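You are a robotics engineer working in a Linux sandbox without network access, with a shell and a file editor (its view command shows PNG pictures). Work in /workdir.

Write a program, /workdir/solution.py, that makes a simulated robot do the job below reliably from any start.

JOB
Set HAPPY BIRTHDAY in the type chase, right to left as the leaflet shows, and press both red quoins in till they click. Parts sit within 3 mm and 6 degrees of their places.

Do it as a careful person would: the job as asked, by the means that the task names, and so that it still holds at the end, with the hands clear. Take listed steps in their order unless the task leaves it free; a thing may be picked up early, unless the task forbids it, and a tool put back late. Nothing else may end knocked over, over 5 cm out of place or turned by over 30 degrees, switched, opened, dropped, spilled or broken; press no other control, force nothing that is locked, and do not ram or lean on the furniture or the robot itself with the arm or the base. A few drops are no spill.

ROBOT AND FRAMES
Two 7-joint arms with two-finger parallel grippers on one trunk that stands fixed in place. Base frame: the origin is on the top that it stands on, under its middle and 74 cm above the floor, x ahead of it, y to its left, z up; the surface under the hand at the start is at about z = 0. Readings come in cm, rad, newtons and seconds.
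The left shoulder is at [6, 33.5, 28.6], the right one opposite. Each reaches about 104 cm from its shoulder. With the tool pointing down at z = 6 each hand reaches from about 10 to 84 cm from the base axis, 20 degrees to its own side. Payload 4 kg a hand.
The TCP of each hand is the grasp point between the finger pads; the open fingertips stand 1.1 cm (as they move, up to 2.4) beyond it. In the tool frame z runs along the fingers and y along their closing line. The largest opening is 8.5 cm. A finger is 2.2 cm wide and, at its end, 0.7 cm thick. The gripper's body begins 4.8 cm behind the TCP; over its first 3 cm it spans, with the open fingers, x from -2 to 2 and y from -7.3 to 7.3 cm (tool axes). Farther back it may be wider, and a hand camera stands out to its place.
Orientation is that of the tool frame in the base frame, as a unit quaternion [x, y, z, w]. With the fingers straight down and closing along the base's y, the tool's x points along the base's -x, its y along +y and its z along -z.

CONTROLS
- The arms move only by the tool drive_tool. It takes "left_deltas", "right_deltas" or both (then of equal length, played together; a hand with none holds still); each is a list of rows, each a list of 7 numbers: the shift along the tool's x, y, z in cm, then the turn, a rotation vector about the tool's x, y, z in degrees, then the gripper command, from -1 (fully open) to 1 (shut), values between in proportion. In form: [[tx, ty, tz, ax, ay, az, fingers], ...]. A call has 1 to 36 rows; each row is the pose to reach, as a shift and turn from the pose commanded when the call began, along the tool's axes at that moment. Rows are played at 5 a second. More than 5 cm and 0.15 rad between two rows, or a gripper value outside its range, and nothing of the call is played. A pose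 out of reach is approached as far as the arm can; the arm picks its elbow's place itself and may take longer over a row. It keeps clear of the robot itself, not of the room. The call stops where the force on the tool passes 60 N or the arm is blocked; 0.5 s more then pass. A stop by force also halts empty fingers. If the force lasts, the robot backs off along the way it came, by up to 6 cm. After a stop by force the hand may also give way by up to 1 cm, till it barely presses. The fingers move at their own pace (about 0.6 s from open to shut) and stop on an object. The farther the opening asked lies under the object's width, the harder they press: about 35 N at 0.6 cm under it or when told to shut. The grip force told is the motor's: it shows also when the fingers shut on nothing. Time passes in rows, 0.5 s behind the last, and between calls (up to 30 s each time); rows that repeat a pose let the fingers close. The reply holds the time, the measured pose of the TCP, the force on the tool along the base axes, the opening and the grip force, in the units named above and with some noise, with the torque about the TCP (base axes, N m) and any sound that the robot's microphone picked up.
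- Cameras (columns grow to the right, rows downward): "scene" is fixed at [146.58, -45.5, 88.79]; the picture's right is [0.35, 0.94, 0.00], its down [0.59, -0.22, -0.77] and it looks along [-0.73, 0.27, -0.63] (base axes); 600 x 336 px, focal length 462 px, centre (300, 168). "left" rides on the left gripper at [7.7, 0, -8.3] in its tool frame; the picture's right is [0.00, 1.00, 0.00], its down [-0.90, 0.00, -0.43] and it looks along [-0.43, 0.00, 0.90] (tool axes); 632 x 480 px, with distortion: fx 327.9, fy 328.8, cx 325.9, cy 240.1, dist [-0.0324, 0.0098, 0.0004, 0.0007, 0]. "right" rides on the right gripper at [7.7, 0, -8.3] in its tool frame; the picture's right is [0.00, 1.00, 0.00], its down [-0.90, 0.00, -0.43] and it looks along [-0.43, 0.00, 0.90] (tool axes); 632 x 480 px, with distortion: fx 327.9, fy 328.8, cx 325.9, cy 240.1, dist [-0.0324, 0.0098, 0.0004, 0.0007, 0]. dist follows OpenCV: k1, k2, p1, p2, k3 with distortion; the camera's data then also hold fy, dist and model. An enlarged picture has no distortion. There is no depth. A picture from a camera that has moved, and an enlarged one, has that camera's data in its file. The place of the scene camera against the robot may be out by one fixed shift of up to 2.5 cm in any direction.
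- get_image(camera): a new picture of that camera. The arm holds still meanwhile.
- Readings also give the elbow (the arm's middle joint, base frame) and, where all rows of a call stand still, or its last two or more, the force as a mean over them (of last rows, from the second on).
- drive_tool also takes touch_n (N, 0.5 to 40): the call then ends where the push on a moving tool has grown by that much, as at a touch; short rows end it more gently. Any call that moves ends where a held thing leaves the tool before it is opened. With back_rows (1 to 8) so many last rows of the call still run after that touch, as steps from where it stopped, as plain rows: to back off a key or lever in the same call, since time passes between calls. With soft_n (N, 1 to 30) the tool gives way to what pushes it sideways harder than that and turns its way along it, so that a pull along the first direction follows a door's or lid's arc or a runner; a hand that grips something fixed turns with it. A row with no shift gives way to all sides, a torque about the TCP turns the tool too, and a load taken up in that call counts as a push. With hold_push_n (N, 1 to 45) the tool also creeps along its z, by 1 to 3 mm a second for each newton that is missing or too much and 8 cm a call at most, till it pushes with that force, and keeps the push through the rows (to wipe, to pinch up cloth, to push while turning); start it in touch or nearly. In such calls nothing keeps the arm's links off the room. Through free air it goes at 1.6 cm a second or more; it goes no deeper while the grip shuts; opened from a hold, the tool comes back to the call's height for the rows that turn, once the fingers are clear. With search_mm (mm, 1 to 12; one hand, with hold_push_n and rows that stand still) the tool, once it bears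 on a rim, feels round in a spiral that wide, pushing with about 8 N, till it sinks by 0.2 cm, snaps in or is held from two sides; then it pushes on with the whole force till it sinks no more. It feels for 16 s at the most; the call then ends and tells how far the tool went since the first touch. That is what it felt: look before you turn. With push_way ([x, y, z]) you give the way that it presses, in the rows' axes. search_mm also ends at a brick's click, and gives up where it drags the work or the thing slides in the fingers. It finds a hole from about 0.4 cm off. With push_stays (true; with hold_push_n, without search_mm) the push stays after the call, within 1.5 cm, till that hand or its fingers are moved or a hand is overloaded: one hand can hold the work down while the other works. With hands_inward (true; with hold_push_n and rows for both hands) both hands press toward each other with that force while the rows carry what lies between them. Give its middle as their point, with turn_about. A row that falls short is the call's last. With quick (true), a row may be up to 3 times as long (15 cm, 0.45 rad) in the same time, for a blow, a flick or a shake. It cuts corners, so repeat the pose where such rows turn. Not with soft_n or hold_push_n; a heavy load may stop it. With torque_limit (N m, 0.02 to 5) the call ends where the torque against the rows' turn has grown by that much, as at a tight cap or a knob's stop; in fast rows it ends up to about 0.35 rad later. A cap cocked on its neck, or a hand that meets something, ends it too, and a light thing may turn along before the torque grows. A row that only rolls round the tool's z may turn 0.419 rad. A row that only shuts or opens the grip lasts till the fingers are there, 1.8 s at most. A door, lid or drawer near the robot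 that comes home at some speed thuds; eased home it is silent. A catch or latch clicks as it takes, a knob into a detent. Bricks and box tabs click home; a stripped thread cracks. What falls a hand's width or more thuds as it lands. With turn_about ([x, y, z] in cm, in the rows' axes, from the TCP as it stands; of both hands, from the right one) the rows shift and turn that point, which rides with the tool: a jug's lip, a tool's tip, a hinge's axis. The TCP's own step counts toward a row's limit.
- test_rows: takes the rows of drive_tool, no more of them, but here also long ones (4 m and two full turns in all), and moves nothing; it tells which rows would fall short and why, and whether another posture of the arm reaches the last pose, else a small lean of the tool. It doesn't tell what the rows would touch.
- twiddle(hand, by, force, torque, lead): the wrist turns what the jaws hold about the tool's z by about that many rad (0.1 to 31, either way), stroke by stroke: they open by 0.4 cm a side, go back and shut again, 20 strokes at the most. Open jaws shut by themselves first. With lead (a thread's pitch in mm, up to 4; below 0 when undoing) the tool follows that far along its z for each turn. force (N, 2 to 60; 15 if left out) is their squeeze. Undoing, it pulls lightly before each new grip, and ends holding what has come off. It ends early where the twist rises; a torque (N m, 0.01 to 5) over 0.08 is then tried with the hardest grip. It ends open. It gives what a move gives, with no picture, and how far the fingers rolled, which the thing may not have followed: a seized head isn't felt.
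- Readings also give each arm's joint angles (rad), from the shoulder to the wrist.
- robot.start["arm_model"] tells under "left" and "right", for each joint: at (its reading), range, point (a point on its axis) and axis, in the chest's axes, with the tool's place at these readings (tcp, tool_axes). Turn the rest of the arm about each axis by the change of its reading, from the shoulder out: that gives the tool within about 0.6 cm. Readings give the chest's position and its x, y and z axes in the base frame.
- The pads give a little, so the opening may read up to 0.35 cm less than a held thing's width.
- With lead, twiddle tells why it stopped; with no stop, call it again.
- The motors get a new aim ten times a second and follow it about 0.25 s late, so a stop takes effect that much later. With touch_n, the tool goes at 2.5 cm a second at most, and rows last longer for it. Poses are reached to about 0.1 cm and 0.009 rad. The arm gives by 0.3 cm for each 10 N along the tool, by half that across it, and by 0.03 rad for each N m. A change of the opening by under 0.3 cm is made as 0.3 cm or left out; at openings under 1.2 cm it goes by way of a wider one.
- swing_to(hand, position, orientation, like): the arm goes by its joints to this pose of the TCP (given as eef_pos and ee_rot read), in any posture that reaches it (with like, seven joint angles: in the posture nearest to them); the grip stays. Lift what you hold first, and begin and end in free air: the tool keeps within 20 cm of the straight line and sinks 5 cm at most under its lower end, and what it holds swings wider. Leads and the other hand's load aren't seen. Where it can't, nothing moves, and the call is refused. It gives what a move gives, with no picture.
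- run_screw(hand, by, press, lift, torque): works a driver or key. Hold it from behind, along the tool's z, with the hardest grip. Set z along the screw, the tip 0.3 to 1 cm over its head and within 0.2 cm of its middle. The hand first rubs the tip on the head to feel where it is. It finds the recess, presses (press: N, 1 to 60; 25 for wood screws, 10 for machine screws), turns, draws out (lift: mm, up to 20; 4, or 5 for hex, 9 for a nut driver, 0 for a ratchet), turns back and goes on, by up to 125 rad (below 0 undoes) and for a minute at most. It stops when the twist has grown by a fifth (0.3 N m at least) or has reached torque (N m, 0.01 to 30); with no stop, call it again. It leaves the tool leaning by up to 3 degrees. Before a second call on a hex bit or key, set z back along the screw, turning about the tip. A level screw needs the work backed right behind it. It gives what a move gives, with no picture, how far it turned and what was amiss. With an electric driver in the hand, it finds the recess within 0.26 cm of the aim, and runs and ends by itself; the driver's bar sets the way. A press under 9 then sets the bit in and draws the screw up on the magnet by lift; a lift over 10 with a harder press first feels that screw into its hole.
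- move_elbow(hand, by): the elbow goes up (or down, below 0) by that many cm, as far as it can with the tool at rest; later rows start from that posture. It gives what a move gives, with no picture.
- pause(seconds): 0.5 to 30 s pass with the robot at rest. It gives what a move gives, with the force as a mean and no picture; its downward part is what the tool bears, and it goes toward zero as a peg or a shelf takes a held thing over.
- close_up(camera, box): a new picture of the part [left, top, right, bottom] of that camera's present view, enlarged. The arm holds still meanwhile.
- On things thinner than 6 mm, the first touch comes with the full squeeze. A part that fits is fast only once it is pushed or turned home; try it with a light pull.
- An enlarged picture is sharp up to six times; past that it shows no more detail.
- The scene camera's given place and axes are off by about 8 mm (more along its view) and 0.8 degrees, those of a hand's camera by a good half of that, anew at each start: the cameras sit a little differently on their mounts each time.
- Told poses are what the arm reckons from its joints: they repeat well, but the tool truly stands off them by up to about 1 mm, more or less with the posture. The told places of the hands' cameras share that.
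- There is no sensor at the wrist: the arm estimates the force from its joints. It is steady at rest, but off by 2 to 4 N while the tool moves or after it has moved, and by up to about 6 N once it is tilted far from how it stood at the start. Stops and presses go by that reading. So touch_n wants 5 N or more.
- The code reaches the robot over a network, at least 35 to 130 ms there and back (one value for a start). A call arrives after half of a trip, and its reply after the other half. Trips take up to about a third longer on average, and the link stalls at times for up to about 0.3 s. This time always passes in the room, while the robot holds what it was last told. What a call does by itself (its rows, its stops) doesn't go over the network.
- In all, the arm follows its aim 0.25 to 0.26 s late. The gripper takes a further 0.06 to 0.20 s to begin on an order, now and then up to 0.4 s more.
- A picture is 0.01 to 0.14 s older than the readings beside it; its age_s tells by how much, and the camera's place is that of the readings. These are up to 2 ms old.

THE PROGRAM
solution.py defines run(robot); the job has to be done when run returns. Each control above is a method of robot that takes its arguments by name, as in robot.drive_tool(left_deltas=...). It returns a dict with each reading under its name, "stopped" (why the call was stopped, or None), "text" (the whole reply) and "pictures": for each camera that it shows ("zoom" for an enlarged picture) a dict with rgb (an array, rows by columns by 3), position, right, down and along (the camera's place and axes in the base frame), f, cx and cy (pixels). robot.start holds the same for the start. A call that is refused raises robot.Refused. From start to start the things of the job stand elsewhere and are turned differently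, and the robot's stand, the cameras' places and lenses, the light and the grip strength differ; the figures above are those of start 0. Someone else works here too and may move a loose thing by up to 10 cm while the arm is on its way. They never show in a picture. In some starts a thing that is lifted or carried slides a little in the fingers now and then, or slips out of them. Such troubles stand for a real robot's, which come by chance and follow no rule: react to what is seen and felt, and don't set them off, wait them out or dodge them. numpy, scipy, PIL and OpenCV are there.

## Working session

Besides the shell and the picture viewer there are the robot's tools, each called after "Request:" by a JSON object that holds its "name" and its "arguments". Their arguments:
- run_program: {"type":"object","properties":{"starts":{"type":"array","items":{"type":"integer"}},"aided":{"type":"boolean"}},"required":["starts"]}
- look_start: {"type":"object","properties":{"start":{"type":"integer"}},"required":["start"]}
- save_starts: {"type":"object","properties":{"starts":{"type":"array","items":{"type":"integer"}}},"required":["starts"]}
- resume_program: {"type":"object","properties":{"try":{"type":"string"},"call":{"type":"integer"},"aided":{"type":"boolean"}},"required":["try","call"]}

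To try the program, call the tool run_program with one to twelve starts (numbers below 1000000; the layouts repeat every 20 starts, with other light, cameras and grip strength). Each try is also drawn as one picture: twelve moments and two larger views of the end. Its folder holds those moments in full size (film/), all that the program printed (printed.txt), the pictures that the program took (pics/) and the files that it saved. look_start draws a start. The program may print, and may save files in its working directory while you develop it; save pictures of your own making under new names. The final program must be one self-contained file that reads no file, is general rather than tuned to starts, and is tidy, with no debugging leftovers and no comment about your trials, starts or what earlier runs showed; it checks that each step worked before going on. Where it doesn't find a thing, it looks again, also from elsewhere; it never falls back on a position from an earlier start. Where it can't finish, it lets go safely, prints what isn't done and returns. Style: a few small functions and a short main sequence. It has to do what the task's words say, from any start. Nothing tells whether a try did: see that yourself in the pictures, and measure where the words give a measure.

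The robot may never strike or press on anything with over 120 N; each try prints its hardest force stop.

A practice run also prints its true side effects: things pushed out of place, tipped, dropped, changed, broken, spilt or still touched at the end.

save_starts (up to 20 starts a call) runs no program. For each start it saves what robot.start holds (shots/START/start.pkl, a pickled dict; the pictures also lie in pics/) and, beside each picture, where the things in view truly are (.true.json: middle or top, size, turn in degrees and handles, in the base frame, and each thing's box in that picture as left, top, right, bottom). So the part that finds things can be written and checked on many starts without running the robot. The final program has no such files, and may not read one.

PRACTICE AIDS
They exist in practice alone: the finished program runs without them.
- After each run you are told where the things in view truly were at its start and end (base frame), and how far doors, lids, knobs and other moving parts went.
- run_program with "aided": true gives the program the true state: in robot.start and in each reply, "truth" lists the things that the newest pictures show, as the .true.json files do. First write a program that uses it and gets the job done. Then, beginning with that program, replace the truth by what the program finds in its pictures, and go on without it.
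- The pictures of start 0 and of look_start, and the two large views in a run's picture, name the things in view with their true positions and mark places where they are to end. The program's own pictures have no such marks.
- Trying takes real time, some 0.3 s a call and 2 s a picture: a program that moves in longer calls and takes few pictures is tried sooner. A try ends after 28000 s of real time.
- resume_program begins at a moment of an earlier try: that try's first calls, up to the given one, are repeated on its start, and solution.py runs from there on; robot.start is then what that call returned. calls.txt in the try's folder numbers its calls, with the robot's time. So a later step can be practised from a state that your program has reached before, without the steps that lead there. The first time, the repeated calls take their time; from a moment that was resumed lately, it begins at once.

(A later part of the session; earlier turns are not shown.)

```bash
cd /workdir && cat src/a_head.py src/e_move.py
```

```text
"""Set HAPPY BIRTHDAY in the type chase and lock both lines with their quoins.

The hand cameras find the chase and the leaflet, and read each block by fitting a drawing of it to the
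picture. A block is taken upright, felt into its slot and slid up to the line; one that can't be taken
that way is first moved to a free spot, and one that has fallen over is rolled back onto its foot.

Lengths are in cm and angles in rad. A pose on the table is (x, y, yaw) in the base frame.
The chase's own x points to its red arrows and its y to the short slot; a block stands
right when its yaw is that of the chase.
"""
import itertools
from collections import namedtuple
from contextlib import suppress
from dataclasses import dataclass, replace

import cv2
import numpy as np
from scipy import ndimage
from scipy.optimize import least_squares
from scipy.spatial.transform import Rotation as Rot

# ---------------------------------------------------------------- the things of the job

Line = namedtuple("Line", "names y length")
QUOIN = "quoin"
LINES = (Line((*"HAPPY", QUOIN), 2.8, 11.25), Line((*"BIRTHDAY", QUOIN), -2.8, 16.16))
CHASE_HALF, CHASE_TOP, SLOT_WIDTH, SLOT_FLOOR = np.array([11.0, 6.25]), 1.8, 2.45, 0.8
LEAFLET_HALF, LEAFLET_TOP, LEAFLET_LEAN = np.array([21.0, 9.65]), 26.5, 0.47
DEPTH, HEIGHT, RELIEF, CHAMFER = 2.4, 2.1, 0.22, 0.25
WIDTHS = {"H": 1.84, "A": 2.04, "P": 1.64, "Y": 1.95, "B": 1.76, "I": 1.0, "R": 1.78, "T": 1.69,
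          "D": 1.9, "E": 1.5, "N": 1.97, QUOIN: 2.0}
SIZES = {name: np.array([width, DEPTH, HEIGHT]) for name, width in WIDTHS.items()}
SIZES[QUOIN] -= [0.06, 0.06, 0.1]
SYMMETRIC = ("I", QUOIN)
# Middle lines of each letter's strokes as it prints, as x, y, x, y, ... in mm.
STROKES = {
    "H": ([-5.85, -11, -5.85, 11], [5.85, -11, 5.85, 11], [-5.85, .3, 5.85, .3]),
    "A": ([-7.3, -11, 0, 10.5, 7.3, -11], [-4.5, -3.1, 4.5, -3.1]),
    "P": ([-4.85, -11, -4.85, 11], [-4.85, 7.8, 1.2, 7.8, 3.8, 6.6, 4.8, 3.5, 3.8, .3, 1.2, -1, -4.85, -1]),
    "Y": ([-7.1, 11, 0, -.5, 7.1, 11], [0, -.5, 0, -11]),
    "B": ([-5.4, -11, -5.4, 11], [-5.4, 7.9, 1.5, 7.9, 3.9, 6.8, 4.5, 4.5, 3.6, 1.8, 1, .4, -5.4, .4],
          [1, .4, 4.2, -.8, 5.4, -3.7, 4.5, -6.6, 1.8, -7.9, -5.4, -7.9]),
    "I": ([0, -11, 0, 11],),
    "R": ([-5.7, -11, -5.7, 11], [1, -.6, 6.4, -11],
          [-5.7, 7.9, 1.3, 7.9, 4, 6.7, 4.9, 3.7, 3.8, .7, 1.2, -.6, -5.7, -.6]),
    "T": ([-6, 7.85, 6, 7.85], [0, 7.85, 0, -11]),
    "D": ([-6, -11, -6, 11], [-6, 7.85, 0, 7.85, 4.2, 5.8, 6, 0, 4.2, -5.8, 0, -7.85, -6, -7.85]),
    "E": ([-4.4, -11, -4.4, 11], [-4.4, 7.85, 4.8, 7.85], [-4.4, .3, 4.4, .3], [-4.4, -7.85, 4.8, -7.85]),
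    "N": ([-6.6, -11, -6.6, 11], [6.6, -11, 6.6, 11], [-6, 9.5, 6, -9.5]),
}


@dataclass(eq=False)
class Part:
    """A block or quoin as last seen; name is None for a thing that couldn't be read."""
    name: str
    pose: np.ndarray
    base: float = 0.0
    misfit: float = 1.0
    half: np.ndarray = None

    def __post_init__(self):
        if self.half is None:
            self.half = SIZES[self.name][:2] / 2 if self.name else np.array([1.4, 1.4])


class Trouble(Exception):
    """A step didn't work out."""


# ---------------------------------------------------------------- plane geometry

QUARTER, UP = np.pi / 2, np.array([0, 0, 1.0])


def spin(yaw):
    return np.array([[np.cos(yaw), -np.sin(yaw)], [np.sin(yaw), np.cos(yaw)]])


def to_world(pose, xy):
    return xy @ spin(pose[2]).T + pose[:2]


def to_local(pose, xy):
    return (xy - pose[:2]) @ spin(pose[2])


def at_height(xy, z):
    return np.concatenate([xy, np.full(np.shape(xy)[:-1], z)[..., None]], -1)


def wrap(angle):
    return (angle + np.pi) % (2 * np.pi) - np.pi


def apart(a, b):
    return np.linalg.norm(np.asarray(a)[..., :2] - np.asarray(b)[..., :2], axis=-1)


def grid(middle, half, step):
    """Points of a square, indexed by x and then y."""
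    ticks = np.arange(-half, half + step / 2, step)
    return np.stack(np.meshgrid(ticks, ticks, indexing="ij"), -1) + middle[:2]


def outside(local, half):
    """How far points lie outside a centred rectangle; negative within."""
    return np.maximum(np.abs(local[..., 0]) - half[0], np.abs(local[..., 1]) - half[1])


# ---------------------------------------------------------------- getting about

def rise(arm):
    if arm.aim[2] < 9:
        arm.drive(np.r_[arm.aim[:2], 9.2])


def raised(joints, by, aside=0.0):
    """The posture with the shoulder pitched back and turned aside."""
    return joints + [aside, -by, 0, 0, 0, by if abs(joints[4]) < 0.3 and joints[5] + by < 1.95 else 0, 0]


def way_is_free(scene, arm, postures):
    path = np.concatenate([np.linspace(a, b, 16) for a, b in zip(postures, postures[1:])])
    centres, radii = arm.balls(path, arm.gap, bool(arm.load))
    lowest = (centres[..., 2] - radii).min(1)
    room = min(0.5, scene.room(centres[:1], radii) - 0.1, scene.room(centres[-1:], radii) - 0.1)
    return lowest.min() > min(3.7, lowest[0] - 0.1, lowest[-1] - 0.1) and scene.room(centres, radii) > room


def swing_round(scene, arm, goal):
    """Swing to a posture by the lowest way that is free; false if there is none."""
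    start = arm.joints
    ways = [[]] + [[raised((start + goal) / 2, by, aside)] for by in (0.04, 0.1, 0.2) for aside in (0, -0.25, 0.25)]
    ways += [[raised(start, by), raised(goal, by)] for by in (0.06, 0.12, 0.2, 0.3, 0.42, 0.55)]
    for way in ways:
        if way_is_free(scene, arm, [start, *way, goal]):
            return all(arm.swing(joints) for joints in [*way, goal])
    return False


def park(scene, arm):
    side = np.sign(arm.shoulder[1])
    aside = arm.posture(np.array([38, 28 * side, 44]), tool_turn(0.4 * side))
    if not arm.parked and not swing_round(scene, arm, aside):
        raise Trouble(f"the {arm.side} arm found no way out of the work")
    arm.parked = True


def travel(scene, arm, goal):
    """Make this the working arm and swing it to a posture; false if there is no way."""
    for other in scene.arms:
        if other is not arm:
            park(scene, other)
    scene.arm = arm
    return swing_round(scene, arm, goal)


def effort(scene, arm, joints, spot):
    """What it costs to bring an arm to a posture at a spot."""
    across = max(0, -spot[1] * np.sign(arm.shoulder[1]) - 15)
    return np.abs(joints - arm.joints).max() / 3 + (arm is not scene.arm) + apart(spot, arm.shoulder) / 40 + across / 8


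def aim_camera(scene, spot, distance, arms=None, yaws=np.radians(range(0, 360, 30)), leans=(0.26, 0, 0.6, -0.3, 0.9)):
    """Bring a hand's camera to look at a spot of the table, the first leans preferred; false if none gets there."""
    choices = []
    for arm, yaw, (rank, lean) in itertools.product(arms or scene.arms, yaws, enumerate(leans)):
        turn = tool_turn(yaw, lean)
        joints = arm.posture(at_height(spot[:2], 1.0) - turn.apply(CAMERA_AT + distance * CAMERA_AIM), turn)
        if joints is not None:
            balls = arm.balls(joints, WIDE_OPEN)
            if min(scene.clearance(*balls), scene.room(*balls)) > 2:
                choices.append((effort(scene, arm, joints, spot) + rank * 0.6, arm, joints))
    choices.sort(key=lambda choice: choice[0])
    if not any(travel(scene, arm, joints) for _, arm, joints in choices[:20]):
        return False
    scene.arm.open_to(WIDE_OPEN)
    return True


# ---------------------------------------------------------------- looking

FAIR_READING, SURE_READING = 0.2, 0.1


def survey(scene):
    """Find the chase, the table and the leaflet with both hands, from above anything that may stand there."""
    views = []
    for arm in scene.arms:
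        views.append(View(arm.robot.start["pictures"][arm.side], arm.mount))
        arm.drive(np.r_[arm.aim[:2], max(arm.aim[2], LEAFLET_TOP + 7)])
    for count, (x, y, lean) in enumerate(((33, 20, 0.5), (55, 20, 0.0), (46, 14, 0.25), (46, 28, 0.25))):
        for arm in scene.arms:
            side = np.sign(arm.shoulder[1])
            joints = arm.posture(np.array([x, y * side, LEAFLET_TOP + 7]), tool_turn(0.1 * side, lean))
            if joints is not None and swing_round(scene, arm, joints):
                views.append(arm.look())
        scene.chase = find_chase(views) if count else None
        if scene.chase is not None:
            table = map_layers(views, 0.0)[0]
            pieces, _ = ndimage.label(ndimage.binary_opening(table, iterations=2))
            scene.table = pieces == np.bincount(pieces[pieces > 0]).argmax()
            scene.leaflet = find_leaflet(table, scene.chase)
            for view in views:
                scene.parts += [Part(None, np.r_[spot, 0]) for spot in loose_spots(scene, view) if not scene.at(spot)]
            return
    raise Trouble("the chase wasn't found")


def calibrate(scene, arm):
    """Find how the camera sits on its mount, from views of the chase from either end."""
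    views = []
    for distance in (18, 22):
        for way, ahead in itertools.product(scene.chase[2] + np.array([0, np.pi]), (-5, 4)):
            spot = to_world(np.r_[scene.chase[:2], way], np.array([ahead, 0]))
            if aim_camera(scene, spot, distance, [arm], way + np.array([0, -0.3, 0.3]), (0, 0.3)):
                views.append(arm.look())
        values = fit_chase(views, scene.chase, scene.ends(), arm.mount) if len(views) > 2 else None
        if values is not None:
            scene.chase, arm.mount = values[:3], values[3:]
            return
    raise Trouble("the chase's edges weren't seen")


def measure_chase(scene, view):
    """Correct the chase's pose by a view of it; false if its edges don't show."""
    pose = fit_chase([view], scene.chase, scene.ends())
    if pose is not None:
        scene.chase = pose
    return pose is not None


def seen_in_slot(view, part):
    """The pose in which the view shows a part that should stand in a slot; None if it isn't there."""
    if part.name == QUOIN:
        return part.pose if is_red(view, part.pose, SLOT_FLOOR + HEIGHT) else None
    seen = fit_block(view, part.name, part.pose, SLOT_FLOOR, top_only=True)
    return seen.pose if seen.misfit < 0.4 and apart(seen.pose, part.pose) < 0.4 else None


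def on_table(scene, spot):
    return scene.inside(spot) > 2.5 and outside(to_local(scene.leaflet, spot[:2]), LEAFLET_HALF) > -1


def loose_spots(scene, view):
    return [spot for spot in warm_spots(view)
            if on_table(scene, spot) and outside(to_local(scene.chase, spot), CHASE_HALF) > -0.5]


def read_spot(arm, view, spot, close_ups):
    """Read the thing at a spot from an enlarged picture, taking one if none shows it yet."""
    close_up = next((picture for picture in close_ups if picture.shows(spot, HEIGHT / 2, margin=3.5)), None)
    if close_up is None:
        close_up = arm.close_up(view, spot)
        close_ups.append(close_up)
    part = read_block(close_up, spot)
    return part if part.misfit < FAIR_READING else Part(None, np.r_[spot, 0])


def is_sure(part):
    return part.name is not None and part.misfit < SURE_READING


def observe(scene, view, focus, far=False):
    """Update the list of loose parts, reading those near the focus and, with far, all that aren't read for sure."""
    close_ups, fresh = [], []
    scene.parts = [part for part in scene.parts if not shows_bare_table(view, part)]
    for spot in sorted(loose_spots(scene, view), key=lambda spot: apart(spot, focus)):
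        if any(apart(spot, part.pose) < 1.5 for part in fresh):
            continue
        known = scene.at(spot)
        named = next((part for part in known if part.name), None)
        wanted = apart(spot, focus) < 6 or far and not any(map(is_sure, known))
        seen = read_spot(scene.arm, view, spot, close_ups) if wanted else Part(None, np.r_[spot, 0])
        if named and named.name == seen.name in SYMMETRIC:
            seen.pose[2] += np.pi * (abs(wrap(seen.pose[2] - named.pose[2])) > QUARTER)
        elif seen.name == QUOIN and scene.doubts_quoins:
            seen.name = None
        if seen.name or not named:
            scene.parts = [part for part in scene.parts if part not in known]
            fresh.append(seen)
    scene.parts += fresh
    return fresh


def covers(thing, part):
    return outside(to_local(part.pose, thing.pose[:2]), part.half) < 0.2


def check_lines(scene, view, spot):
    """The parts that are set, and those of them that a view of a spot on the chase should show but doesn't."""
    on_chase = outside(to_local(scene.chase, spot[:2]), CHASE_HALF) < 0 and measure_chase(scene, view)
    parts = scene.set_parts()
    near = [part for part in parts if on_chase and apart(part.pose, spot) < 9]
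    return parts, [part for part in near if seen_in_slot(view, part) is None]


def note_strays(scene, view, spot, known):
    """List the things about a spot that are none of the known parts, in place of what was unread there."""
    strays = [stray for stray in unknown_things(view, scene.chase, spot, known) if on_table(scene, stray.pose)]
    for stray in strays:
        scene.parts = [part for part in scene.parts if part.name or apart(part.pose, stray.pose) > 2.5]
    scene.parts += strays
    return strays


def look_down(scene, spot):
    """Look down on a spot and read what stands about it; a thing that lies there and can't be read, or None.

    The letter set last no longer counts as set if it doesn't show in its place and nothing lies on it.
    """
    scene.visited.append(spot)
    if not aim_camera(scene, spot, 26):
        return None
    view = scene.arm.look()
    scene.parts = [part for part in scene.parts if is_sure(part) or apart(part.pose, spot) > 3]
    observe(scene, view, spot, far=True)
    in_chase, unseen = check_lines(scene, view, spot)
    known = [part for part in in_chase + scene.parts if part.name and part not in unseen]
    strays = note_strays(scene, view, spot, known)
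    for last in set(unseen) & set(in_chase[-1:]):
        if last.name != QUOIN and (scene.visits(last.pose) > 5 or not any(covers(stray, last) for stray in strays)):
            scene.lines[scene.next_part()[0]].pop()
    return next((stray for stray in strays if apart(stray.pose, spot) < 3), None)
```

```bash
cd /workdir && cat src/d_arm.py src/z_debug.py dev/mkresume.py; ls; ls runs 2>/dev/null | tail; ls tries 2>/dev/null | tail
```

```text
# ---------------------------------------------------------------- the arms

WIDE_OPEN, EMPTY_GAP, FINGERTIP = 8.52, 0.6, 2.4
LINK_BALLS, LINK_BULGES = 10, np.repeat([2.5, 1.0], 5)
CAMERA_AT, CAMERA_AIM = np.array([7.7, 0, -8.3]), np.array([-0.26, 0, 0.966])
HALF_TURN = Rot.from_rotvec([0, 0, np.pi])


def tool_turn(yaw, lean=0.0):
    """Fingers down and the camera looking along yaw; lean tips the fingers toward the camera's side."""
    return Rot.from_euler("ZY", [yaw, np.pi + lean])


def yaw_of(turn):
    x, y, _ = turn.apply([0, 1, 0])
    return np.arctan2(-x, y)


class Arm:
    """One arm with its readings, the pose last commanded, and its camera."""

    def __init__(self, robot, side):
        self.robot, self.side = robot, side
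        model = robot.start["arm_model"][side]
        points, axes = np.array([*model["point"], model["tcp"]]), np.array(model["axis"])
        links = np.diff(points[1::2], axis=0)
        self.lengths = np.linalg.norm(links, axis=1)
        self.shoulder = robot.start["chest position"] + np.r_[points[0, :2], points[1, 2]]
        self.signs = np.ones(7)
        self.signs[::2] = np.sign([axes[0, 2], *(axes[2::2] * links).sum(1)])
        self.limits = np.array(model["range"]) + [0.1, -0.1]
        self.limits[3, 0] = 0.35
        self.mount, self.sideways, self.parked = np.zeros(6), 0.0, False
        self.opening, self.load, self.clicked = WIDE_OPEN, None, False
        self.note(robot.start)
        self.aim, self.turn = self.position, self.measured_turn

    def note(self, reply):
        self.position, self.force, self.joints, self.gap = (
            np.array(reply[f"{self.side}_{key}"]) for key in ("eef_pos", "contact_force", "joint angles", "finger_gap"))
        self.measured_turn = Rot.from_quat(reply[f"{self.side}_ee_rot"])
        sounds = [line for line in reply["text"].splitlines() if "heard" in line]
        self.clicked |= any("snap" in line or "click" in line for line in sounds)

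    def check(self, reply, touch=None):
        if self.load and (self.gap < EMPTY_GAP or "left the tool" in reply["text"]):
            self.load = None
            raise Trouble("the part slipped out of the fingers")
        if "leant on" in reply["text"] or reply["stopped"] and not touch:
            raise Trouble(f"the {self.side} arm met something")

    def rows(self, position, turn, step):
        shift, twist = self.turn.inv().apply(position - self.aim), (self.turn.inv() * turn).as_rotvec()
        count = int(np.clip(max(np.linalg.norm(shift) / step, np.linalg.norm(twist) / 0.1) + 1, 1, 36))
        last, fingers = np.r_[shift, np.degrees(twist)], 1 - 2 * self.opening / WIDE_OPEN
        return {f"{self.side}_deltas": [[*(last * (row + 1) / count).tolist(), fingers] for row in range(count)]}

    def drive(self, position, turn=None, step=2.0, touch=None):
        """Go in a straight line; true if a touch of that many newtons ended it."""
        turn = self.turn if turn is None else turn
        reply = self.robot.drive_tool(**self.rows(position, turn, step), **({"touch_n": touch} if touch else {}))
        self.note(reply)
        way = position - self.aim
        done = np.clip((self.position - self.aim) @ way / (way @ way + 1e-9), 0, 1) if reply["stopped"] else 1
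        self.aim, self.turn = self.aim + done * way, turn
        self.check(reply, touch)
        return bool(reply["stopped"])

    def can_drive(self, position, turn):
        return "fall short" not in self.robot.test_rows(**self.rows(position, turn, 2.0))["text"]

    def open_to(self, opening):
        self.load = None
        if abs(opening - self.opening) > 0.05:
            self.opening = float(opening)
            self.drive(self.aim)

    def swing(self, joints):
        """Go by the joints to a posture; false if the robot refuses."""
        points, turns = self.skeleton(joints)
        try:
            reply = self.robot.swing_to(hand=self.side, position=points[-1, 0].tolist(),
                                        orientation=turns[0].as_quat().tolist(), like=joints.tolist())
        except self.robot.Refused:
            return False
        self.note(reply)
        self.parked = False
        self.aim, self.turn = (self.position, self.measured_turn) if reply["stopped"] else (points[-1, 0], turns[0])
        self.check(reply)
        return True

    def look(self):
        return View(self.robot.get_image(camera=self.side)["pictures"][self.side], self.mount)

    def close_up(self, view, spot):
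        size = np.array(view.colours.shape[1::-1])
        half = size / 2 * max(view.scale(spot) / 30, 1 / 6)
        middle = np.clip(view.pixels(spot, HEIGHT / 2), half, size - half)
        reply = self.robot.close_up(camera=self.side, box=np.r_[middle - half, middle + half].clip(0).tolist())
        return View(reply["pictures"]["zoom"], self.mount, view.white)

    def skeleton(self, joints):
        """Shoulder, elbow, wrist and TCP, and the tool's turn, for one or more postures."""
        angles = np.atleast_2d(joints) * self.signs
        upper = Rot.from_euler("ZY", angles[:, :2])
        fore = upper * Rot.from_euler("ZY", angles[:, 2:4])
        hand = fore * Rot.from_euler("ZYZ", angles[:, 4:])
        links = [link.apply(UP * length) for link, length in zip((upper, fore, hand), self.lengths)]
        return self.shoulder + np.cumsum([0 * links[0], *links], 0), hand * HALF_TURN

    def posture(self, position, turn):
        """The joint angles that reach a pose with the elbow upright, clear of any wall beside it; or None."""
        upper, fore, hand = self.lengths
        x, y, z = position - turn.apply(UP * hand) - self.shoulder
        bend = np.arccos(np.clip((x * x + y * y + z * z - upper ** 2 - fore ** 2) / (2 * upper * fore), -1, 1))
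        heading = np.arctan2(y, x)
        pitch = np.arctan2(np.hypot(x, y), z) - np.arctan2(fore * np.sin(bend), upper + fore * np.cos(bend))
        wrist = (Rot.from_euler("ZY", [heading, pitch + bend]).inv() * turn * HALF_TURN).as_euler("ZYZ")
        if abs(wrist[0]) > np.pi / 2:
            wrist = wrist * [1, -1, 1] + [np.pi, 0, np.pi]
        joints = wrap(np.r_[heading, pitch, 0, bend, wrist] * self.signs)
        fits = (joints > self.limits[:, 0]).all() and (joints < self.limits[:, 1]).all()
        return joints if fits and abs(heading) < 1.75 else None

    def balls(self, joints, opening, loaded=False):
        """Centres and radii of balls that fill the hand and the arm in one or more postures."""
        finger = itertools.product(np.linspace(-0.8, 0.8, 5), (-1, 1), (2.0, 1.5, 1.0, 0.4, -0.3, -1.0))
        hand = [(x, side * (opening / 2 + 0.35), z, 0.38) for x, side, z in finger]
        hand += [(0, side * (opening / 2 + y), z, 1.6) for side in (-1, 1) for y, z in ((0.9, -2.8), (1.9, -5.5))]
        hand += [(8, y, -9.3, 2.2) for y in (-3.2, 0, 3.2)] + [(0, 0, z, 4.8) for z in range(-10, -31, -5)]
        hand = np.array(hand + [(0, 0, 2.1, 1.5)] * loaded)
        points, turns = self.skeleton(joints)
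        centres = points[-1][:, None] + hand[:, :3] @ turns.as_matrix().transpose(0, 2, 1)
        shares = np.linspace(0.2, 1, LINK_BALLS // 2)
        links = [a + (b - a) * along for a, b in zip(points, points[1:3]) for along in shares]
        return np.concatenate([centres, np.stack(links, 1)], 1), np.r_[hand[:, 3], [5.5] * LINK_BALLS]


# ---------------------------------------------------------------- what is known of the table

ROOM_FOR_THE_ARMS = [(-8, -41), (70, 41)]


def box(pose, z, half, tilt=0.0):
    return np.r_[pose[:2], z], Rot.from_euler("ZX", [pose[2], tilt]).as_matrix(), np.array(half)


def box_distance(points, centre, axes, half):
    past = np.abs((points - centre) @ axes) - half
    return np.linalg.norm(past.clip(0), axis=-1) + past.max(-1).clip(None, 0)


class Scene:
    """The arms, the things on the table and how far the job has got."""

    def __init__(self, robot):
        self.arms = [Arm(robot, "right"), Arm(robot, "left")]
        self.chase = self.leaflet = self.table = None
        self.parts, self.tried, self.visited = [], [], []
        self.lines = [[] for _ in LINES]
        self.doubts_quoins = False

    def along(self):
        """The direction of the slots, toward the arrows."""
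        return at_height(spin(self.chase[2])[:, 0], 0.0)

    def in_line(self, index, x, dy=0.0):
        return np.r_[to_world(self.chase, np.array([x, LINES[index].y + dy])), self.chase[2]]

    def set_parts(self):
        return [Part(name, self.in_line(index, x), SLOT_FLOOR)
                for index, line in enumerate(LINES) for name, x in zip(line.names, self.lines[index])]

    def ends(self):
        """How far along the chase the free part of each slot reaches."""
        return [xs[-1] - WIDTHS[line.names[len(xs) - 1]] / 2 if xs else line.length / 2
                for line, xs in zip(LINES, self.lines)]

    def next_part(self):
        """The line that is being set, the name of its next part, and where along the chase that is to stand."""
        index = next(index for index, line in enumerate(LINES) if len(self.lines[index]) < len(line.names))
        name = LINES[index].names[len(self.lines[index])]
        return index, name, self.ends()[index] - WIDTHS[name] / 2

    def visits(self, spot):
        return sum(apart(spot, earlier) < 2.5 for earlier in self.visited)

    def at(self, spot):
        """The known parts that may be the thing seen at a spot."""
        return [part for part in self.parts if apart(part.pose, spot) < (1.8 if part.name else 3.0)]

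    def inside(self, points):
        """How far points lie within the table's edges, which at least take in the room that the arms stand in."""
        known = np.concatenate([MAP[self.table], ROOM_FOR_THE_ARMS])
        return np.minimum(points[..., :2] - known.min(0), known.max(0) - points[..., :2]).min(-1)

    def room(self, centres, radii):
        """How far balls keep from the leaflet and from the table's edges, where walls may stand."""
        if self.leaflet is None:
            return (centres[..., 2] - radii)[:, :-LINK_BALLS].min() - LEAFLET_TOP
        run = LEAFLET_TOP * np.tan(LEAFLET_LEAN)
        middle = to_world(self.leaflet, np.array([0, run / 2 - LEAFLET_HALF[1] + 1]))
        board = box(np.r_[middle, self.leaflet[2]], LEAFLET_TOP / 2 - 0.5,
                    (LEAFLET_HALF[0] + 1.5, 2.0, np.hypot(run, LEAFLET_TOP) / 2), -LEAFLET_LEAN)
        from_board = box_distance(centres, *board)
        from_board[..., -LINK_BALLS:] -= LINK_BULGES
        return (np.minimum(self.inside(centres), from_board) - radii).min()

    def clearance(self, centres, radii, but=None):
        """How far balls keep from the table's top, the chase and the parts, leaving out one part."""
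        boxes = [box(self.chase, 0, (*CHASE_HALF, CHASE_TOP))]
        boxes += [box(part.pose, part.base, (*part.half, HEIGHT + RELIEF)) for part in self.parts + self.set_parts()
                  if part is not but and apart(part.pose, centres[0, 0]) < 25]
        return (np.min([box_distance(centres, *thing) for thing in boxes] + [centres[..., 2]], 0) - radii).min()



# ======================================================== DEBUG HARNESS (not in the final program)
import time as _time, pickle as _pickle, traceback as _tb
np.set_printoptions(precision=2, suppress=True, linewidth=200)
_S = {"n": 0, "clock": 0, "t0": _time.time(), "truth": [], "f": None, "lowers": 0}
def _log(*a, show=False):
    if _S["f"] is None: _S["f"] = open("log.txt", "w")
    line = f"[{_S['n']:4d} {_S['clock']:6.1f} {_time.time()-_S['t0']:5.0f}] " + " ".join(str(x).replace('np.float64', '') for x in a)
    _S["f"].write(line + "\n"); _S["f"].flush()
    if show: print(line[:200])
class _Cap(Exception): pass
class _Robot:
    def __init__(s, r): s.r = r; s.start = r.start; s.Refused = r.Refused
    def __getattr__(s, k):
        def call(**kw):
            _S["n"] += 1
            if _time.time() - _S["t0"] > _S.get("cap", 1500) or _S["n"] > 3000: raise _Cap()
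            try: rep = getattr(s.r, k)(**kw)
            except s.r.Refused as e: _log("  REFUSED", k, kw.get("hand"), np.array(kw.get("position", 0)), str(e)[:200]); raise
            _S["clock"] = rep.get("clock", _S["clock"])
            if rep.get("truth") and k == "get_image":
                _S["truth"] = rep["truth"]
                for t in _things():
                    if "leaf" in t["name"] or " e block" in t["name"] or " n block" in t["name"] or "chase" in t["name"]:
                        old = _S.setdefault(t["name"], t["centre"])
                        if apart(old, t["centre"]) > 0.15: _log("MOVED", t["name"], old, t["centre"], show=True); _S[t["name"]] = t["centre"]
            ex = [l[:220] for l in rep["text"].split("\n") if not l.startswith(("left", "right", "chest", "clock", "hardest")) and "changed by as much" not in l and "every row is in reach" not in l]
            if ex and k not in ("get_image", "close_up"): _log("  TEXT", k, ex)
            return rep
        return call
def _short(x):
    if isinstance(x, Part): return f"{x.name}{np.r_[x.pose[:2], np.degrees(wrap(x.pose[2]))]}b{x.base}m{x.misfit:.2f}"
    if isinstance(x, Arm): return x.side
    if isinstance(x, Grasp): return f"G({x.arm.side} tw{np.degrees(x.twist):.0f} ln{np.degrees(x.lean):.0f} sh{x.shift:.2f} pl{x.play} {'direct' if x.direct else 'fetch'})"
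    if isinstance(x, (Scene, View)): return ""
    if isinstance(x, (tuple, list)): return "(" + " ".join(map(_short, x[:20])) + ")"
    if isinstance(x, float): return f"{x:.2f}"
    return str(x)
def _trace(name, after=None, args=True):
    if name not in globals(): return
    f = globals()[name]
    def g(*a, **k):
        if args: _log(">", name, *map(_short, a))
        r = f(*a, **k)
        if after: _log("<", name, _short(r), after(*a))
        return r
    globals()[name] = g
_drive, _swing = Arm.drive, Arm.swing
def _d(s, position, turn=None, step=2.0, touch=None):
    try:
        r = "?"; r = _drive(s, position, turn, step, touch); return r
    finally: _log("    drive", s.side[0], position, "at", s.position - position, "F", s.force, "gap", s.gap, "TOUCH" if r is True else "", f"t{touch}" if touch else "")
def _s(s, joints):
    try: return _swing(s, joints)
    finally: _log("    swing", s.side[0], s.aim, "err", s.position - s.aim, "q", s.joints, "gap", s.gap, "F", s.force)
Arm.drive, Arm.swing = _d, _s
def _things():
    t = _S["truth"]; return t["things"] if isinstance(t, dict) else t
def _near(p, r):
    return [(t["name"].replace("wooden letter ", ""), t["centre"], t["yaw"], t["tilt"]) for t in _things() if apart(t["centre"], p) < r]
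def _held(sc):
    arm = sc.arm
    if not _S["truth"] or not arm.load: return ""
    g, p = arm.load
    t = [t for t in _things() if t["centre"][2] > 4.5 and "leaf" not in t["name"]]
    if not t: return "HELD? none"
    d = np.array(t[0]["centre"]) - arm.position
    d = np.r_[to_local(np.r_[0, 0, yaw_of(arm.turn)], d[:2]) + [g.shift, 0], d[2] + 2.39 + .13 * (p.name == QUOIN)]
    return f"HELD {p.name} off {d} yaw {t[0]['yaw']} tilt {t[0]['tilt']}"
_trace("survey", lambda sc: f"chase {sc.chase} leaflet {sc.leaflet} table {MAP[sc.table].min(0)} {MAP[sc.table].max(0)} " + " ".join(str(p.pose[:2]) for p in sc.parts))
_trace("calibrate", lambda sc, arm: f"{sc.chase} {arm.mount[:3]} {np.degrees(arm.mount[3:])}")
_trace("measure_chase", lambda sc, v: f"{sc.chase[:2]} {np.degrees(sc.chase[2]):.2f} {_held(sc)}", False)
_trace("hover_over", lambda *a: "", False)
_trace("lower_into_slot", lambda sc, g, i, x, *a: f"asked {x:.2f} sideways {g.arm.sideways:.2f}", False)
_trace("set_part", lambda sc, *a: f"ends {np.array(sc.ends())}")
for _n in ("put_down", "press_quoin", "bring", "aim_camera", "seek", "recover", "take_stray", "fish_out", "take", "leave"): _trace(_n)
_trace("read_block", lambda *a: "", False)
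def _side(view, part, twist):
    out, wide = np.roll(part.half, round(twist / QUARTER))
    across, z = np.meshgrid(np.linspace(-0.6, 0.6, 25) * wide, np.linspace(0.4, 1.4, 21))
    xy = to_world(part.pose + [0, 0, twist], np.stack([np.full_like(across, out - 0.1), across], -1))
    r, g, b = ndimage.gaussian_filter(view.sample(xy, z), (0, 1, 1))
    return f"tw {np.degrees(twist):.0f} 2r-b {np.percentile(2 * r - b, 10):.2f} r-b {np.percentile(r - b, 10):.2f} ratio {np.percentile(r, 10) / np.percentile(r, 90):.2f}"
_trace("darkest_on_side", _side, False)
_qa = quoin_attitude
def quoin_attitude(views, pose):
    r = _qa(views, pose); _log("ATTITUDE", len(views), r.apply(UP), _near(pose, 3) if _S["truth"] else ""); return r
_trace("look_down", lambda sc, spot: " ".join(_short(p) + str(2 * p.half) for p in sc.parts if not is_sure(p)) + f" TRUE {_near(spot, 4) if _S['truth'] else ''}", False)
_fit = fit_block
def fit_block(*a, **k):
    r = _fit(*a, **k)
    if k.get("top_only"): _log("  verify", _short(r), r.pose - a[2])
    return r
def _trouble(s, *a):
    Exception.__init__(s, *a)
    sc = _S.get("scene"); _log("TROUBLE", *a, sc.arm.position if sc else "", show="purpose" not in str(a))
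    if sc:
        robots = [arm.robot for arm in sc.arms]
        for arm in sc.arms: arm.robot = None
        state = dict(sc.__dict__, arms=[dict(arm.__dict__, load=None) for arm in sc.arms], arm=sc.arms.index(sc.arm), parts=[p.__dict__ for p in sc.parts])
        _pickle.dump(state, open(f"state{_S['n']}.pkl", "wb"))
        for arm, r in zip(sc.arms, robots): arm.robot = r
    if sc and _S["truth"] and "slip" in str(a):
        sc.arm.robot.pause(seconds=1.0); sc.arm.robot.get_image(camera="scene"); _log("  TRUTH", [t for t in _near(sc.arm.position, 99) if t[3] > 3 or 2.1 < t[1][2] < 9 or apart(t[1], sc.arm.position) < 5])
Trouble.__init__ = _trouble
_init = Scene.__init__
def _i(s, robot): _init(s, robot); _S["scene"] = s
Scene.__init__ = _i
_run = run
def run(robot):
    try: _run(_Robot(robot))
    except _Cap: _log("CAP", show=True)
    except Exception: _log(_tb.format_exc()); raise
    _log("END", [len(l) for l in _S["scene"].lines], show=True)
import sys,base64,zlib
run,n,parts=sys.argv[1],sys.argv[2],int(sys.argv[3])
b=base64.b64encode(zlib.compress(open(f'/workdir/runs/{run}/state{n}.pkl','rb').read())).decode()
open('/tmp/resume.py','w').write(f'''
import base64 as _b, zlib as _z
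_STATE = _pickle.loads(_z.decompress(_b.b64decode("{b}")))
def _run(robot):
    d = _STATE; sc = Scene.__new__(Scene); sc.__dict__.update(d); sc.arms = []
    for a in d["arms"]:
        arm = Arm.__new__(Arm); arm.__dict__.update(a); arm.robot = robot; sc.arms.append(arm)
    sc.arm = sc.arms[d["arm"]]; sc.parts = [Part(**p) for p in d["parts"]]; _S["scene"] = sc
    sc.tried, sc.visited = [], []
    try:
        rise(sc.arm); look_down(sc, sc.arm.position); look_down(sc, sc.chase)
        for _ in range({parts}): set_next_part(sc)
    except Trouble as t: print("Not done", t)
    leave(sc)
''')
__pycache__
build.sh
dev
old
pics
runs
shots
solution.py
src
start0
view
026_start152
026_start157
026_start158
026_start159
027_start144
027_start145
027_start149
027_start155
027_start156
027_start179
```

```bash
cd /workdir && cat src/b_view.py src/c_find.py
```

```text
# ---------------------------------------------------------------- pictures

def table_colour(rgb):
    pixels = cv2.resize(rgb, None, fx=0.125, fy=0.125, interpolation=cv2.INTER_AREA).reshape(-1, 3).astype(float)
    green = (pixels[:, 1] - np.maximum(pixels[:, 0], pixels[:, 2])) / (pixels.sum(1) + 150)
    return np.median(pixels[green >= np.percentile(green, 90) - 0.008], 0)


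class View:
    """A picture in shares of the table's colour. mount corrects the camera's told place and axes."""

    def __init__(self, picture, mount, white=None):
        self.picture = picture
        self.white = table_colour(picture["rgb"]) if white is None else white
        self.colours = (picture["rgb"] / self.white).astype(np.float32)
        self.remount(mount)

    def remount(self, mount):
        told = Rot.from_matrix(np.column_stack([self.picture[key] for key in ("right", "down", "along")]))
        self.eye = self.picture["position"] + told.apply(mount[:3])
        self.axes = (told * Rot.from_rotvec(mount[3:])).as_matrix()

    def pixels(self, xy, z):
        camera = self.picture
        ray = (at_height(xy, z) - self.eye) @ self.axes
        x, y = np.moveaxis(ray[..., :2] / np.maximum(ray[..., 2:], 1e-3), -1, 0).clip(-2, 2)
        k1, k2, p1, p2, k3 = camera.get("dist", np.zeros(5))
        r2 = x * x + y * y
        swell = 1 + r2 * (k1 + r2 * (k2 + r2 * k3))
        u = x * swell + 2 * p1 * x * y + p2 * (r2 + 2 * x * x)
        v = y * swell + 2 * p2 * x * y + p1 * (r2 + 2 * y * y)
        return np.stack([camera["cx"] + camera["f"] * u, camera["cy"] + camera.get("fy", camera["f"]) * v], -1)

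    def shows(self, xy, z, margin=0.0):
        at, border = self.pixels(xy, z), margin * self.scale(xy)[..., None]
        return ((at > border) & (at < self.colours.shape[1::-1] - border)).all(-1)

    def scale(self, xy):
        """Pixels per cm at points of the table."""
        return self.picture["f"] / np.linalg.norm(at_height(xy, HEIGHT) - self.eye, axis=-1)

    def sample(self, xy, z):
        """Red, green and blue at a sheet of points; black outside the picture."""
        at = (self.pixels(xy, z) - 0.5).astype(np.float32)
        return np.moveaxis(cv2.remap(self.colours, at, None, cv2.INTER_LINEAR), -1, 0)

    def along_rays(self, xy, z, new_z):
        return self.eye[:2] + (xy - self.eye[:2]) * (self.eye[2] - new_z) / (self.eye[2] - z)


def is_table(colours):
    red, green, blue = ndimage.gaussian_filter(colours, (0, 1, 1))
    return (np.abs(red - blue) < 0.12 * green) & (red + blue < 2.11 * green) & (green > 0.33)


def warmth(colours):
    """High on wood and on red; near zero on the table, the chase, ink and the fingers."""
    return colours[0] - colours[2]


# ---------------------------------------------------------------- reading blocks

def letter_distances(name):
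    """Distance from the mirrored letter's outline on a 0.2 mm grid, negative on the ink."""
    ink = np.zeros((201, 201), np.uint8)
    for stroke in STROKES[name]:
        points = np.reshape(stroke, (-1, 2))[:, ::-1] * [5, -5] + 100
        cv2.polylines(ink, [np.int32(points * 16)], False, 1, 16, shift=4)
    ink[:, :53] = ink[:, 148:] = 0
    return 0.02 * (ndimage.distance_transform_edt(1 - ink) - ndimage.distance_transform_edt(ink))


LETTERS = {name: letter_distances(name) for name in STROKES}


def box_outline(top, foot, half):
    """How far rays pass from a box, given where they cross the planes of its top and foot."""
    middle, run = (top + foot) / 2, (top - foot) / 2
    (x, y), (dx, dy) = np.moveaxis(middle, -1, 0), np.moveaxis(run, -1, 0)
    across = (np.abs(x * dy - y * dx) - half[0] * np.abs(dy) - half[1] * np.abs(dx)) / (np.hypot(dx, dy) + 1e-6)
    return np.maximum((np.abs(middle) - np.abs(run) - half).max(-1), across)


def draw_block(view, xy, name, pose, base, blur):
    """The shares that top, two sides, the sides' shading and the letter take of points in the plane of the top."""
    def cover(distance):
        return 0.5 - 0.5 * np.tanh(distance / blur)

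    half, height = SIZES[name][:2] / 2, SIZES[name][2]
    top, above = (to_local(pose, view.along_rays(xy, base + HEIGHT, base + height + up)) for up in (0, 1))
    rise = above - top
    face = cover(outside(top, half))
    sides = cover(box_outline(top, top - (height - CHAMFER) * rise, half)) - face
    past = (np.abs(top) - half) * np.abs(rise[..., ::-1])
    flank = cover((past[..., 1] - past[..., 0]) / (np.linalg.norm(rise, axis=-1) + 1e-6))
    shading = ((np.abs(top) - half) / (height * np.abs(rise) + 1e-6)).max(-1).clip(0, 1)
    ink = np.zeros_like(face)
    if name in LETTERS:
        cells = [np.moveaxis(top + up * rise, -1, 0) * 50 + 100 for up in (0, RELIEF / 2, RELIEF)]
        ink = cover(np.min([ndimage.map_coordinates(LETTERS[name], at, order=1, cval=2) for at in cells], 0))
    return np.stack([face * (1 - ink), sides * flank, sides * (1 - flank), sides * shading, ink], -1)


def patch(view, middle, z, step):
    """Points of a square round a block, and the picture's warmth there."""
    xy = grid(middle, 3.2, 0.04)
    every = round(step / 0.04)
    seen = ndimage.uniform_filter(warmth(view.sample(xy, z)), every | 1)
    return xy[::every, ::every], seen[::every, ::every]


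def guess_blocks(view, spot, base, names):
    """The likeliest names and poses for the thing at a spot."""
    xy, seen = patch(view, view.along_rays(spot, base + HEIGHT / 2, base + HEIGHT), base + HEIGHT, 0.16)
    guesses = []
    for name, yaw in itertools.product(names, np.radians(range(0, 360, 15))):
        drawn = draw_block(view, xy[4:-4, 4:-4], name, np.r_[spot, yaw], base, 0.16) @ [1, 0.8, 0.8, -0.2, 0.15]
        scores = cv2.matchTemplate(seen, drawn.astype(np.float32), cv2.TM_CCOEFF_NORMED)
        cell = np.unravel_index(scores.argmax(), scores.shape)
        guesses.append((scores.max(), name, np.r_[spot + (np.array(cell) - 4) * 0.16, yaw]))
    chosen = []
    for _, name, pose in sorted(guesses, key=lambda guess: -guess[0]):
        if len(chosen) < 5 and not any(name == n and abs(wrap(pose[2] - p[2])) < 0.6 for n, p in chosen):
            chosen.append((name, pose))
    return chosen


def fit_block(view, name, pose, base, top_only=False):
    """Shift and turn a block's drawing until it matches the picture; misfit is the share left unexplained."""
    xy, seen = patch(view, view.along_rays(pose[:2], base + HEIGHT / 2, base + HEIGHT), base + HEIGHT, 0.08)
    top = to_local(pose, xy)
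    foot = top if top_only else to_local(pose, view.along_rays(xy, base + HEIGHT, base))
    half = SIZES[name][:2] / 2
    near = outside(top, half) < 0 if top_only else box_outline(top, foot, half) < 0.6
    xy, seen, blur = xy[near], seen[near], np.hypot(0.06, 1.1 / view.scale(pose[:2]))

    def paint(pose):
        shares = np.column_stack([draw_block(view, xy, name, pose, base, blur), np.ones(len(xy))])
        colours = np.linalg.lstsq(shares, seen, rcond=1e-3)[0]
        return shares @ colours - seen, colours[:-1] + colours[-1]

    fit = least_squares(lambda pose: paint(pose)[0], pose, max_nfev=12, xtol=1e-4)
    face, *_, ink = paint(fit.x)[1]
    misfit = 2 * fit.cost / (len(seen) * seen.var() + 1e-9)
    return Part(name, fit.x, base, misfit if name == QUOIN or ink < face / 2 else 1.0)


def is_red(view, spot, z):
    red, green, _ = view.sample(grid(spot, 0.5, 0.1), z).mean((1, 2))
    return red > 1.9 * green


def read_block(view, spot, base=0.0):
    names = [QUOIN] if is_red(view, spot, base + HEIGHT / 2) else LETTERS
    fits = [fit_block(view, name, pose, base) for name, pose in guess_blocks(view, spot, base, names)]
    return min(fits, key=lambda part: part.misfit)


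def warm_spots(view):
    """Middles of block-sized things of wood or red that have table round them."""
    step = 0.25
    xy = grid(view.eye, min(75, 2.5 * view.eye[2]), step)
    colours = view.sample(xy, HEIGHT / 2)
    warm = (ndimage.gaussian_filter(warmth(colours), 0.6) > 0.14).astype(np.uint8)
    warm = cv2.morphologyEx(warm, cv2.MORPH_CLOSE, np.ones((4, 4), np.uint8))
    mass = ndimage.gaussian_filter(warm.astype(float), 0.8 / step)
    ring = np.abs(apart(grid(np.zeros(2), 4, step), [0, 0]) - 3.3) < 0.4
    bare = cv2.filter2D(is_table(colours).astype(np.float32), -1, ring / ring.sum())
    peaks = (mass == ndimage.maximum_filter(mass, 11)) & (mass > 0.25) & (bare > 0.35)
    return [spot for spot in xy[peaks] if view.shows(spot, HEIGHT / 2, margin=2.0)]


def shows_bare_table(view, part):
    return is_table(view.sample(grid(part.pose, 0.4, 0.2), part.base + HEIGHT / 2)).all()


def hides(view, xy, z, part):
    """Which points of the plane at height z a part covers in the view."""
    top, foot = (to_local(part.pose, view.along_rays(xy, z, part.base + up)) for up in (HEIGHT + RELIEF, 0))
    return box_outline(top, foot, part.half) < 0.15


def footprint(view, chase, outline):
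    """The thing whose outline is seen at the height of the chase's top. One that has sunk into a slot spans it."""
    centre, sides, angle = cv2.minAreaRect(np.float32(outline))
    local = to_local(chase, np.array(centre))
    base = CHASE_TOP * (outside(local, CHASE_HALF) < 0)
    if slot_distance(local) < 0:
        middle = to_world(chase, np.array([local[0], np.sign(local[1]) * LINES[0].y]))
        length = np.ptp(to_local(chase, outline)[:, 0])
        return Part(None, np.r_[middle, chase[2]], base, half=np.array([length / 2, 1.8]))
    middle = view.along_rays(np.array(centre), CHASE_TOP, base + HEIGHT / 2)
    return Part(None, np.r_[middle, np.radians(angle)], base, half=np.array(sides) / 2)


def unknown_things(view, chase, middle, known):
    """The block-sized things of wood or red near a place, leaving out the known parts."""
    xy = grid(middle, 14, 0.08)
    colours = ndimage.gaussian_filter(view.sample(xy, CHASE_TOP), (0, 1, 1))
    in_slot = slot_distance(to_local(chase, xy)) < 0.2
    mask = (warmth(colours) > 0.3) | (warmth(colours) > 0.16) & (~in_slot | (colours[0] > 0.85))
    for part in known:
        mask &= ~hides(view, xy, CHASE_TOP, part)
    for operation in (cv2.MORPH_CLOSE, cv2.MORPH_OPEN):
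        mask = cv2.morphologyEx(np.uint8(mask), operation, cv2.getStructuringElement(cv2.MORPH_ELLIPSE, (9, 9)))
    contours = cv2.findContours(mask, cv2.RETR_EXTERNAL, cv2.CHAIN_APPROX_NONE)[0]
    outlines = [xy[contour[:, 0, 1], contour[:, 0, 0]] for contour in contours]
    things = [footprint(view, chase, outline) for outline in outlines if cv2.contourArea(np.float32(outline)) > 1.2]
    return [thing for thing in things if thing.half.max() < 3.5]


def darkest_on_side(view, part, twist):
    """How bright and warm the darkest tenth of one side of a lying block is."""
    out, wide = np.roll(part.half, round(twist / QUARTER))
    across, z = np.meshgrid(np.linspace(-0.6, 0.6, 25) * wide, np.linspace(0.4, 1.4, 21))
    xy = to_world(part.pose + [0, 0, twist], np.stack([np.full_like(across, out - 0.1), across], -1))
    colours = ndimage.gaussian_filter(view.sample(xy, z), (0, 1, 1))
    return np.percentile(colours[0] + warmth(colours), 10)


def quoin_attitude(views, pose):
    """How a quoin lies, judged by the way its tapered foot shapes its outlines in the views."""
    half, ways, xy = SIZES[QUOIN] / 2, spin(np.radians(range(0, 360, 10)))[0], grid(pose, 3.2, 0.04)
    corners = [(x * (half[0] - inset), y * (half[1] - inset), z) for x in (-1, 1) for y in (-1, 1)
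               for inset, z in ((0.08, 1), (0, 0.92), (0, -0.5), (CHAMFER, -1))]
    outlines = []
    for view in views:
        red, green, _ = view.sample(xy, half[2])
        pieces, _ = ndimage.label(ndimage.binary_opening(red > 1.4 * green, iterations=3))
        outlines.append((xy[pieces == pieces[len(xy) // 2, len(xy) // 2]] @ ways).max(0))

    def errors(pose, turn):
        points = turn.apply(corners)
        ground, z = to_world(pose, points[:, :2]), points[:, 2:] - points[:, 2].min()
        misses = np.array([(view.along_rays(ground, z, half[2]) @ ways).max(0) for view in views]) - outlines
        misses -= 0.85 * misses @ np.linalg.pinv(ways) @ ways
        return (misses - misses.mean()).ravel()

    fits = [(least_squares(errors, pose, args=(turn,), max_nfev=6), turn) for turn in Rot.create_group("O")]
    fit, turn = min(fits, key=lambda pair: pair[0].cost)
    return Rot.from_euler("z", fit.x[2]) * turn


# ---------------------------------------------------------------- finding the chase and the leaflet

MAP_STEP = 0.5
MAP = grid(np.array([50.0, 0.0]), 68, MAP_STEP)


def map_layers(views, z):
    """Where any of the views shows table, and where wood, in the plane at height z."""
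    samples = [view.sample(MAP, z) for view in views]
    return np.float32([np.any([is_table(colours) for colours in samples], 0),
                       np.any([warmth(colours) > 0.12 for colours in samples], 0)])


def best_place(layers, stencil, size, yaws):
    """The score and the pose at which a stencil of weights agrees best with the map's layers."""
    found = []
    for yaw in yaws:
        weights = stencil(grid(np.zeros(2), size, MAP_STEP) @ spin(yaw))
        scores = sum(cv2.filter2D(layer, -1, np.float32(weight), borderType=cv2.BORDER_CONSTANT)
                     for layer, weight in zip(layers, weights))
        found.append((scores.max(), np.r_[MAP.reshape(-1, 2)[scores.argmax()], yaw]))
    return max(found, key=lambda place: place[0])


def share(mask):
    return mask / mask.sum()


def slot_distance(local):
    return np.min([outside(local - [0, line.y], (line.length / 2, SLOT_WIDTH / 2)) for line in LINES], 0)


def find_chase(views):
    def stencil(local):
        rim, slots = outside(local, CHASE_HALF), slot_distance(local) < 0
        return share((rim > 0) & (rim < 2)) - share(rim < 0), share(slots) - share((rim < 0) & ~slots)

    score, pose = best_place(map_layers(views, CHASE_TOP), stencil, 16, np.radians(range(0, 360, 4)))
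    return pose if score > 1.0 else None


def find_leaflet(table, chase):
    """The pose of the leaflet's foot, with its y pointing away from the chase."""
    def stencil(local):
        rim = outside(local, LEAFLET_HALF)
        front = local[..., 1] < -LEAFLET_HALF[1]
        beside = (local[..., 1] < 0) & ~front
        edge = (rim > 0) & (rim < 3)
        return [share(edge & front) + 0.7 * share(edge & beside) - 2 * share(rim < 0) - share((rim < 0) & (rim > -2))]

    return best_place([table], stencil, 28, chase[2] + np.radians(range(-60, 61, 2)))[1]


def chase_edges(ends):
    """Points on the edges of the plate and of its slots' empty parts, with normals that point off the plate."""
    points, normals = [], []
    frames = [(0.0, CHASE_HALF, 1, np.inf)]
    frames += [(line.y, np.array([line.length, SLOT_WIDTH]) / 2, -1, end) for line, end in zip(LINES, ends)]
    for (y, half, facing, end), axis, side in itertools.product(frames, (0, 1), (-1, 1)):
        across, along = np.eye(2)[axis], np.eye(2)[1 - axis]
        for step in np.arange(0.5 - half[1 - axis], half[1 - axis] - 0.45, 0.25):
            point = side * half * across + step * along + [0, y]
            if end > half[0] - 0.5 or point[0] < end - 1.5:
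                points.append(point)
                normals.append(facing * side * across)
    return np.array(points), np.array(normals)


def trace_edges(view, pose, points, normals, reach):
    """The edge points that the view shows, their normals, and the camera's rays to where each is seen."""
    ticks = np.arange(-reach - 0.2, reach + 0.2, 0.02)
    xy = to_world(pose, points[:, None] + ticks[:, None] * normals[:, None])
    _, green, blue = view.sample(xy, CHASE_TOP)
    grey = blue - green
    drop = -ndimage.gaussian_filter1d(grey, 3 + 4 * reach, axis=1, order=1)
    rows, at = np.arange(len(points)), drop[:, 10:-10].argmax(1) + 10
    before, after = (ndimage.uniform_filter1d(grey, 7, axis=1)[rows, at + shift] for shift in (-7, 7))
    good = (before > 0.07) & (before - after > 0.06) & view.shows(xy[:, [0, -1]], CHASE_TOP).all(1)
    rays = (at_height(xy[rows, at], CHASE_TOP) - view.eye) @ view.axes
    return points[good], normals[good], rays[good]


def edge_errors(view, pose, points, normals, rays):
    rays = rays @ view.axes.T
    seen = view.eye[:2] + rays[:, :2] * (CHASE_TOP - view.eye[2]) / rays[:, 2:]
    return ((to_local(pose, seen) - points) * normals).sum(1)


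def fit_chase(views, pose, ends, mount=None):
    """Fit the chase's pose to its edges and, if one is given, the camera's mount too. None if they don't match."""
    edges = chase_edges(ends)
    prior = np.r_[[1e-3] * 3, [0.1] * 3, [8.0] * 3]
    values = np.r_[pose, [] if mount is None else mount]

    def errors(values, traces):
        if mount is not None:
            for view in views:
                view.remount(values[3:])
        misses = [edge_errors(view, values[:3], *trace) for view, trace in zip(views, traces)]
        return np.concatenate(misses + [(values - np.r_[pose, np.zeros(6)][:len(values)]) * prior[:len(values)] / 10])

    for reach in (0.6, 0.25, 0.15) if mount is None else (1.3, 0.6, 0.25, 0.15):
        traces = [trace_edges(view, values[:3], *edges, reach) for view in views]
        values = least_squares(errors, values, args=(traces,), loss="cauchy", f_scale=reach / 5, x_scale="jac").x
    matched = np.abs(errors(values, traces)[:-len(values)]) < 0.06
    normals = np.concatenate([trace[1] for trace in traces])[matched]
    at_ends, at_sides = np.abs(normals).sum(0) / len(views)
    if at_ends < 6:
        values[:2] = to_world(pose, to_local(pose, values[:2]) * [0, 1])
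    return values if at_sides > 50 else None
```

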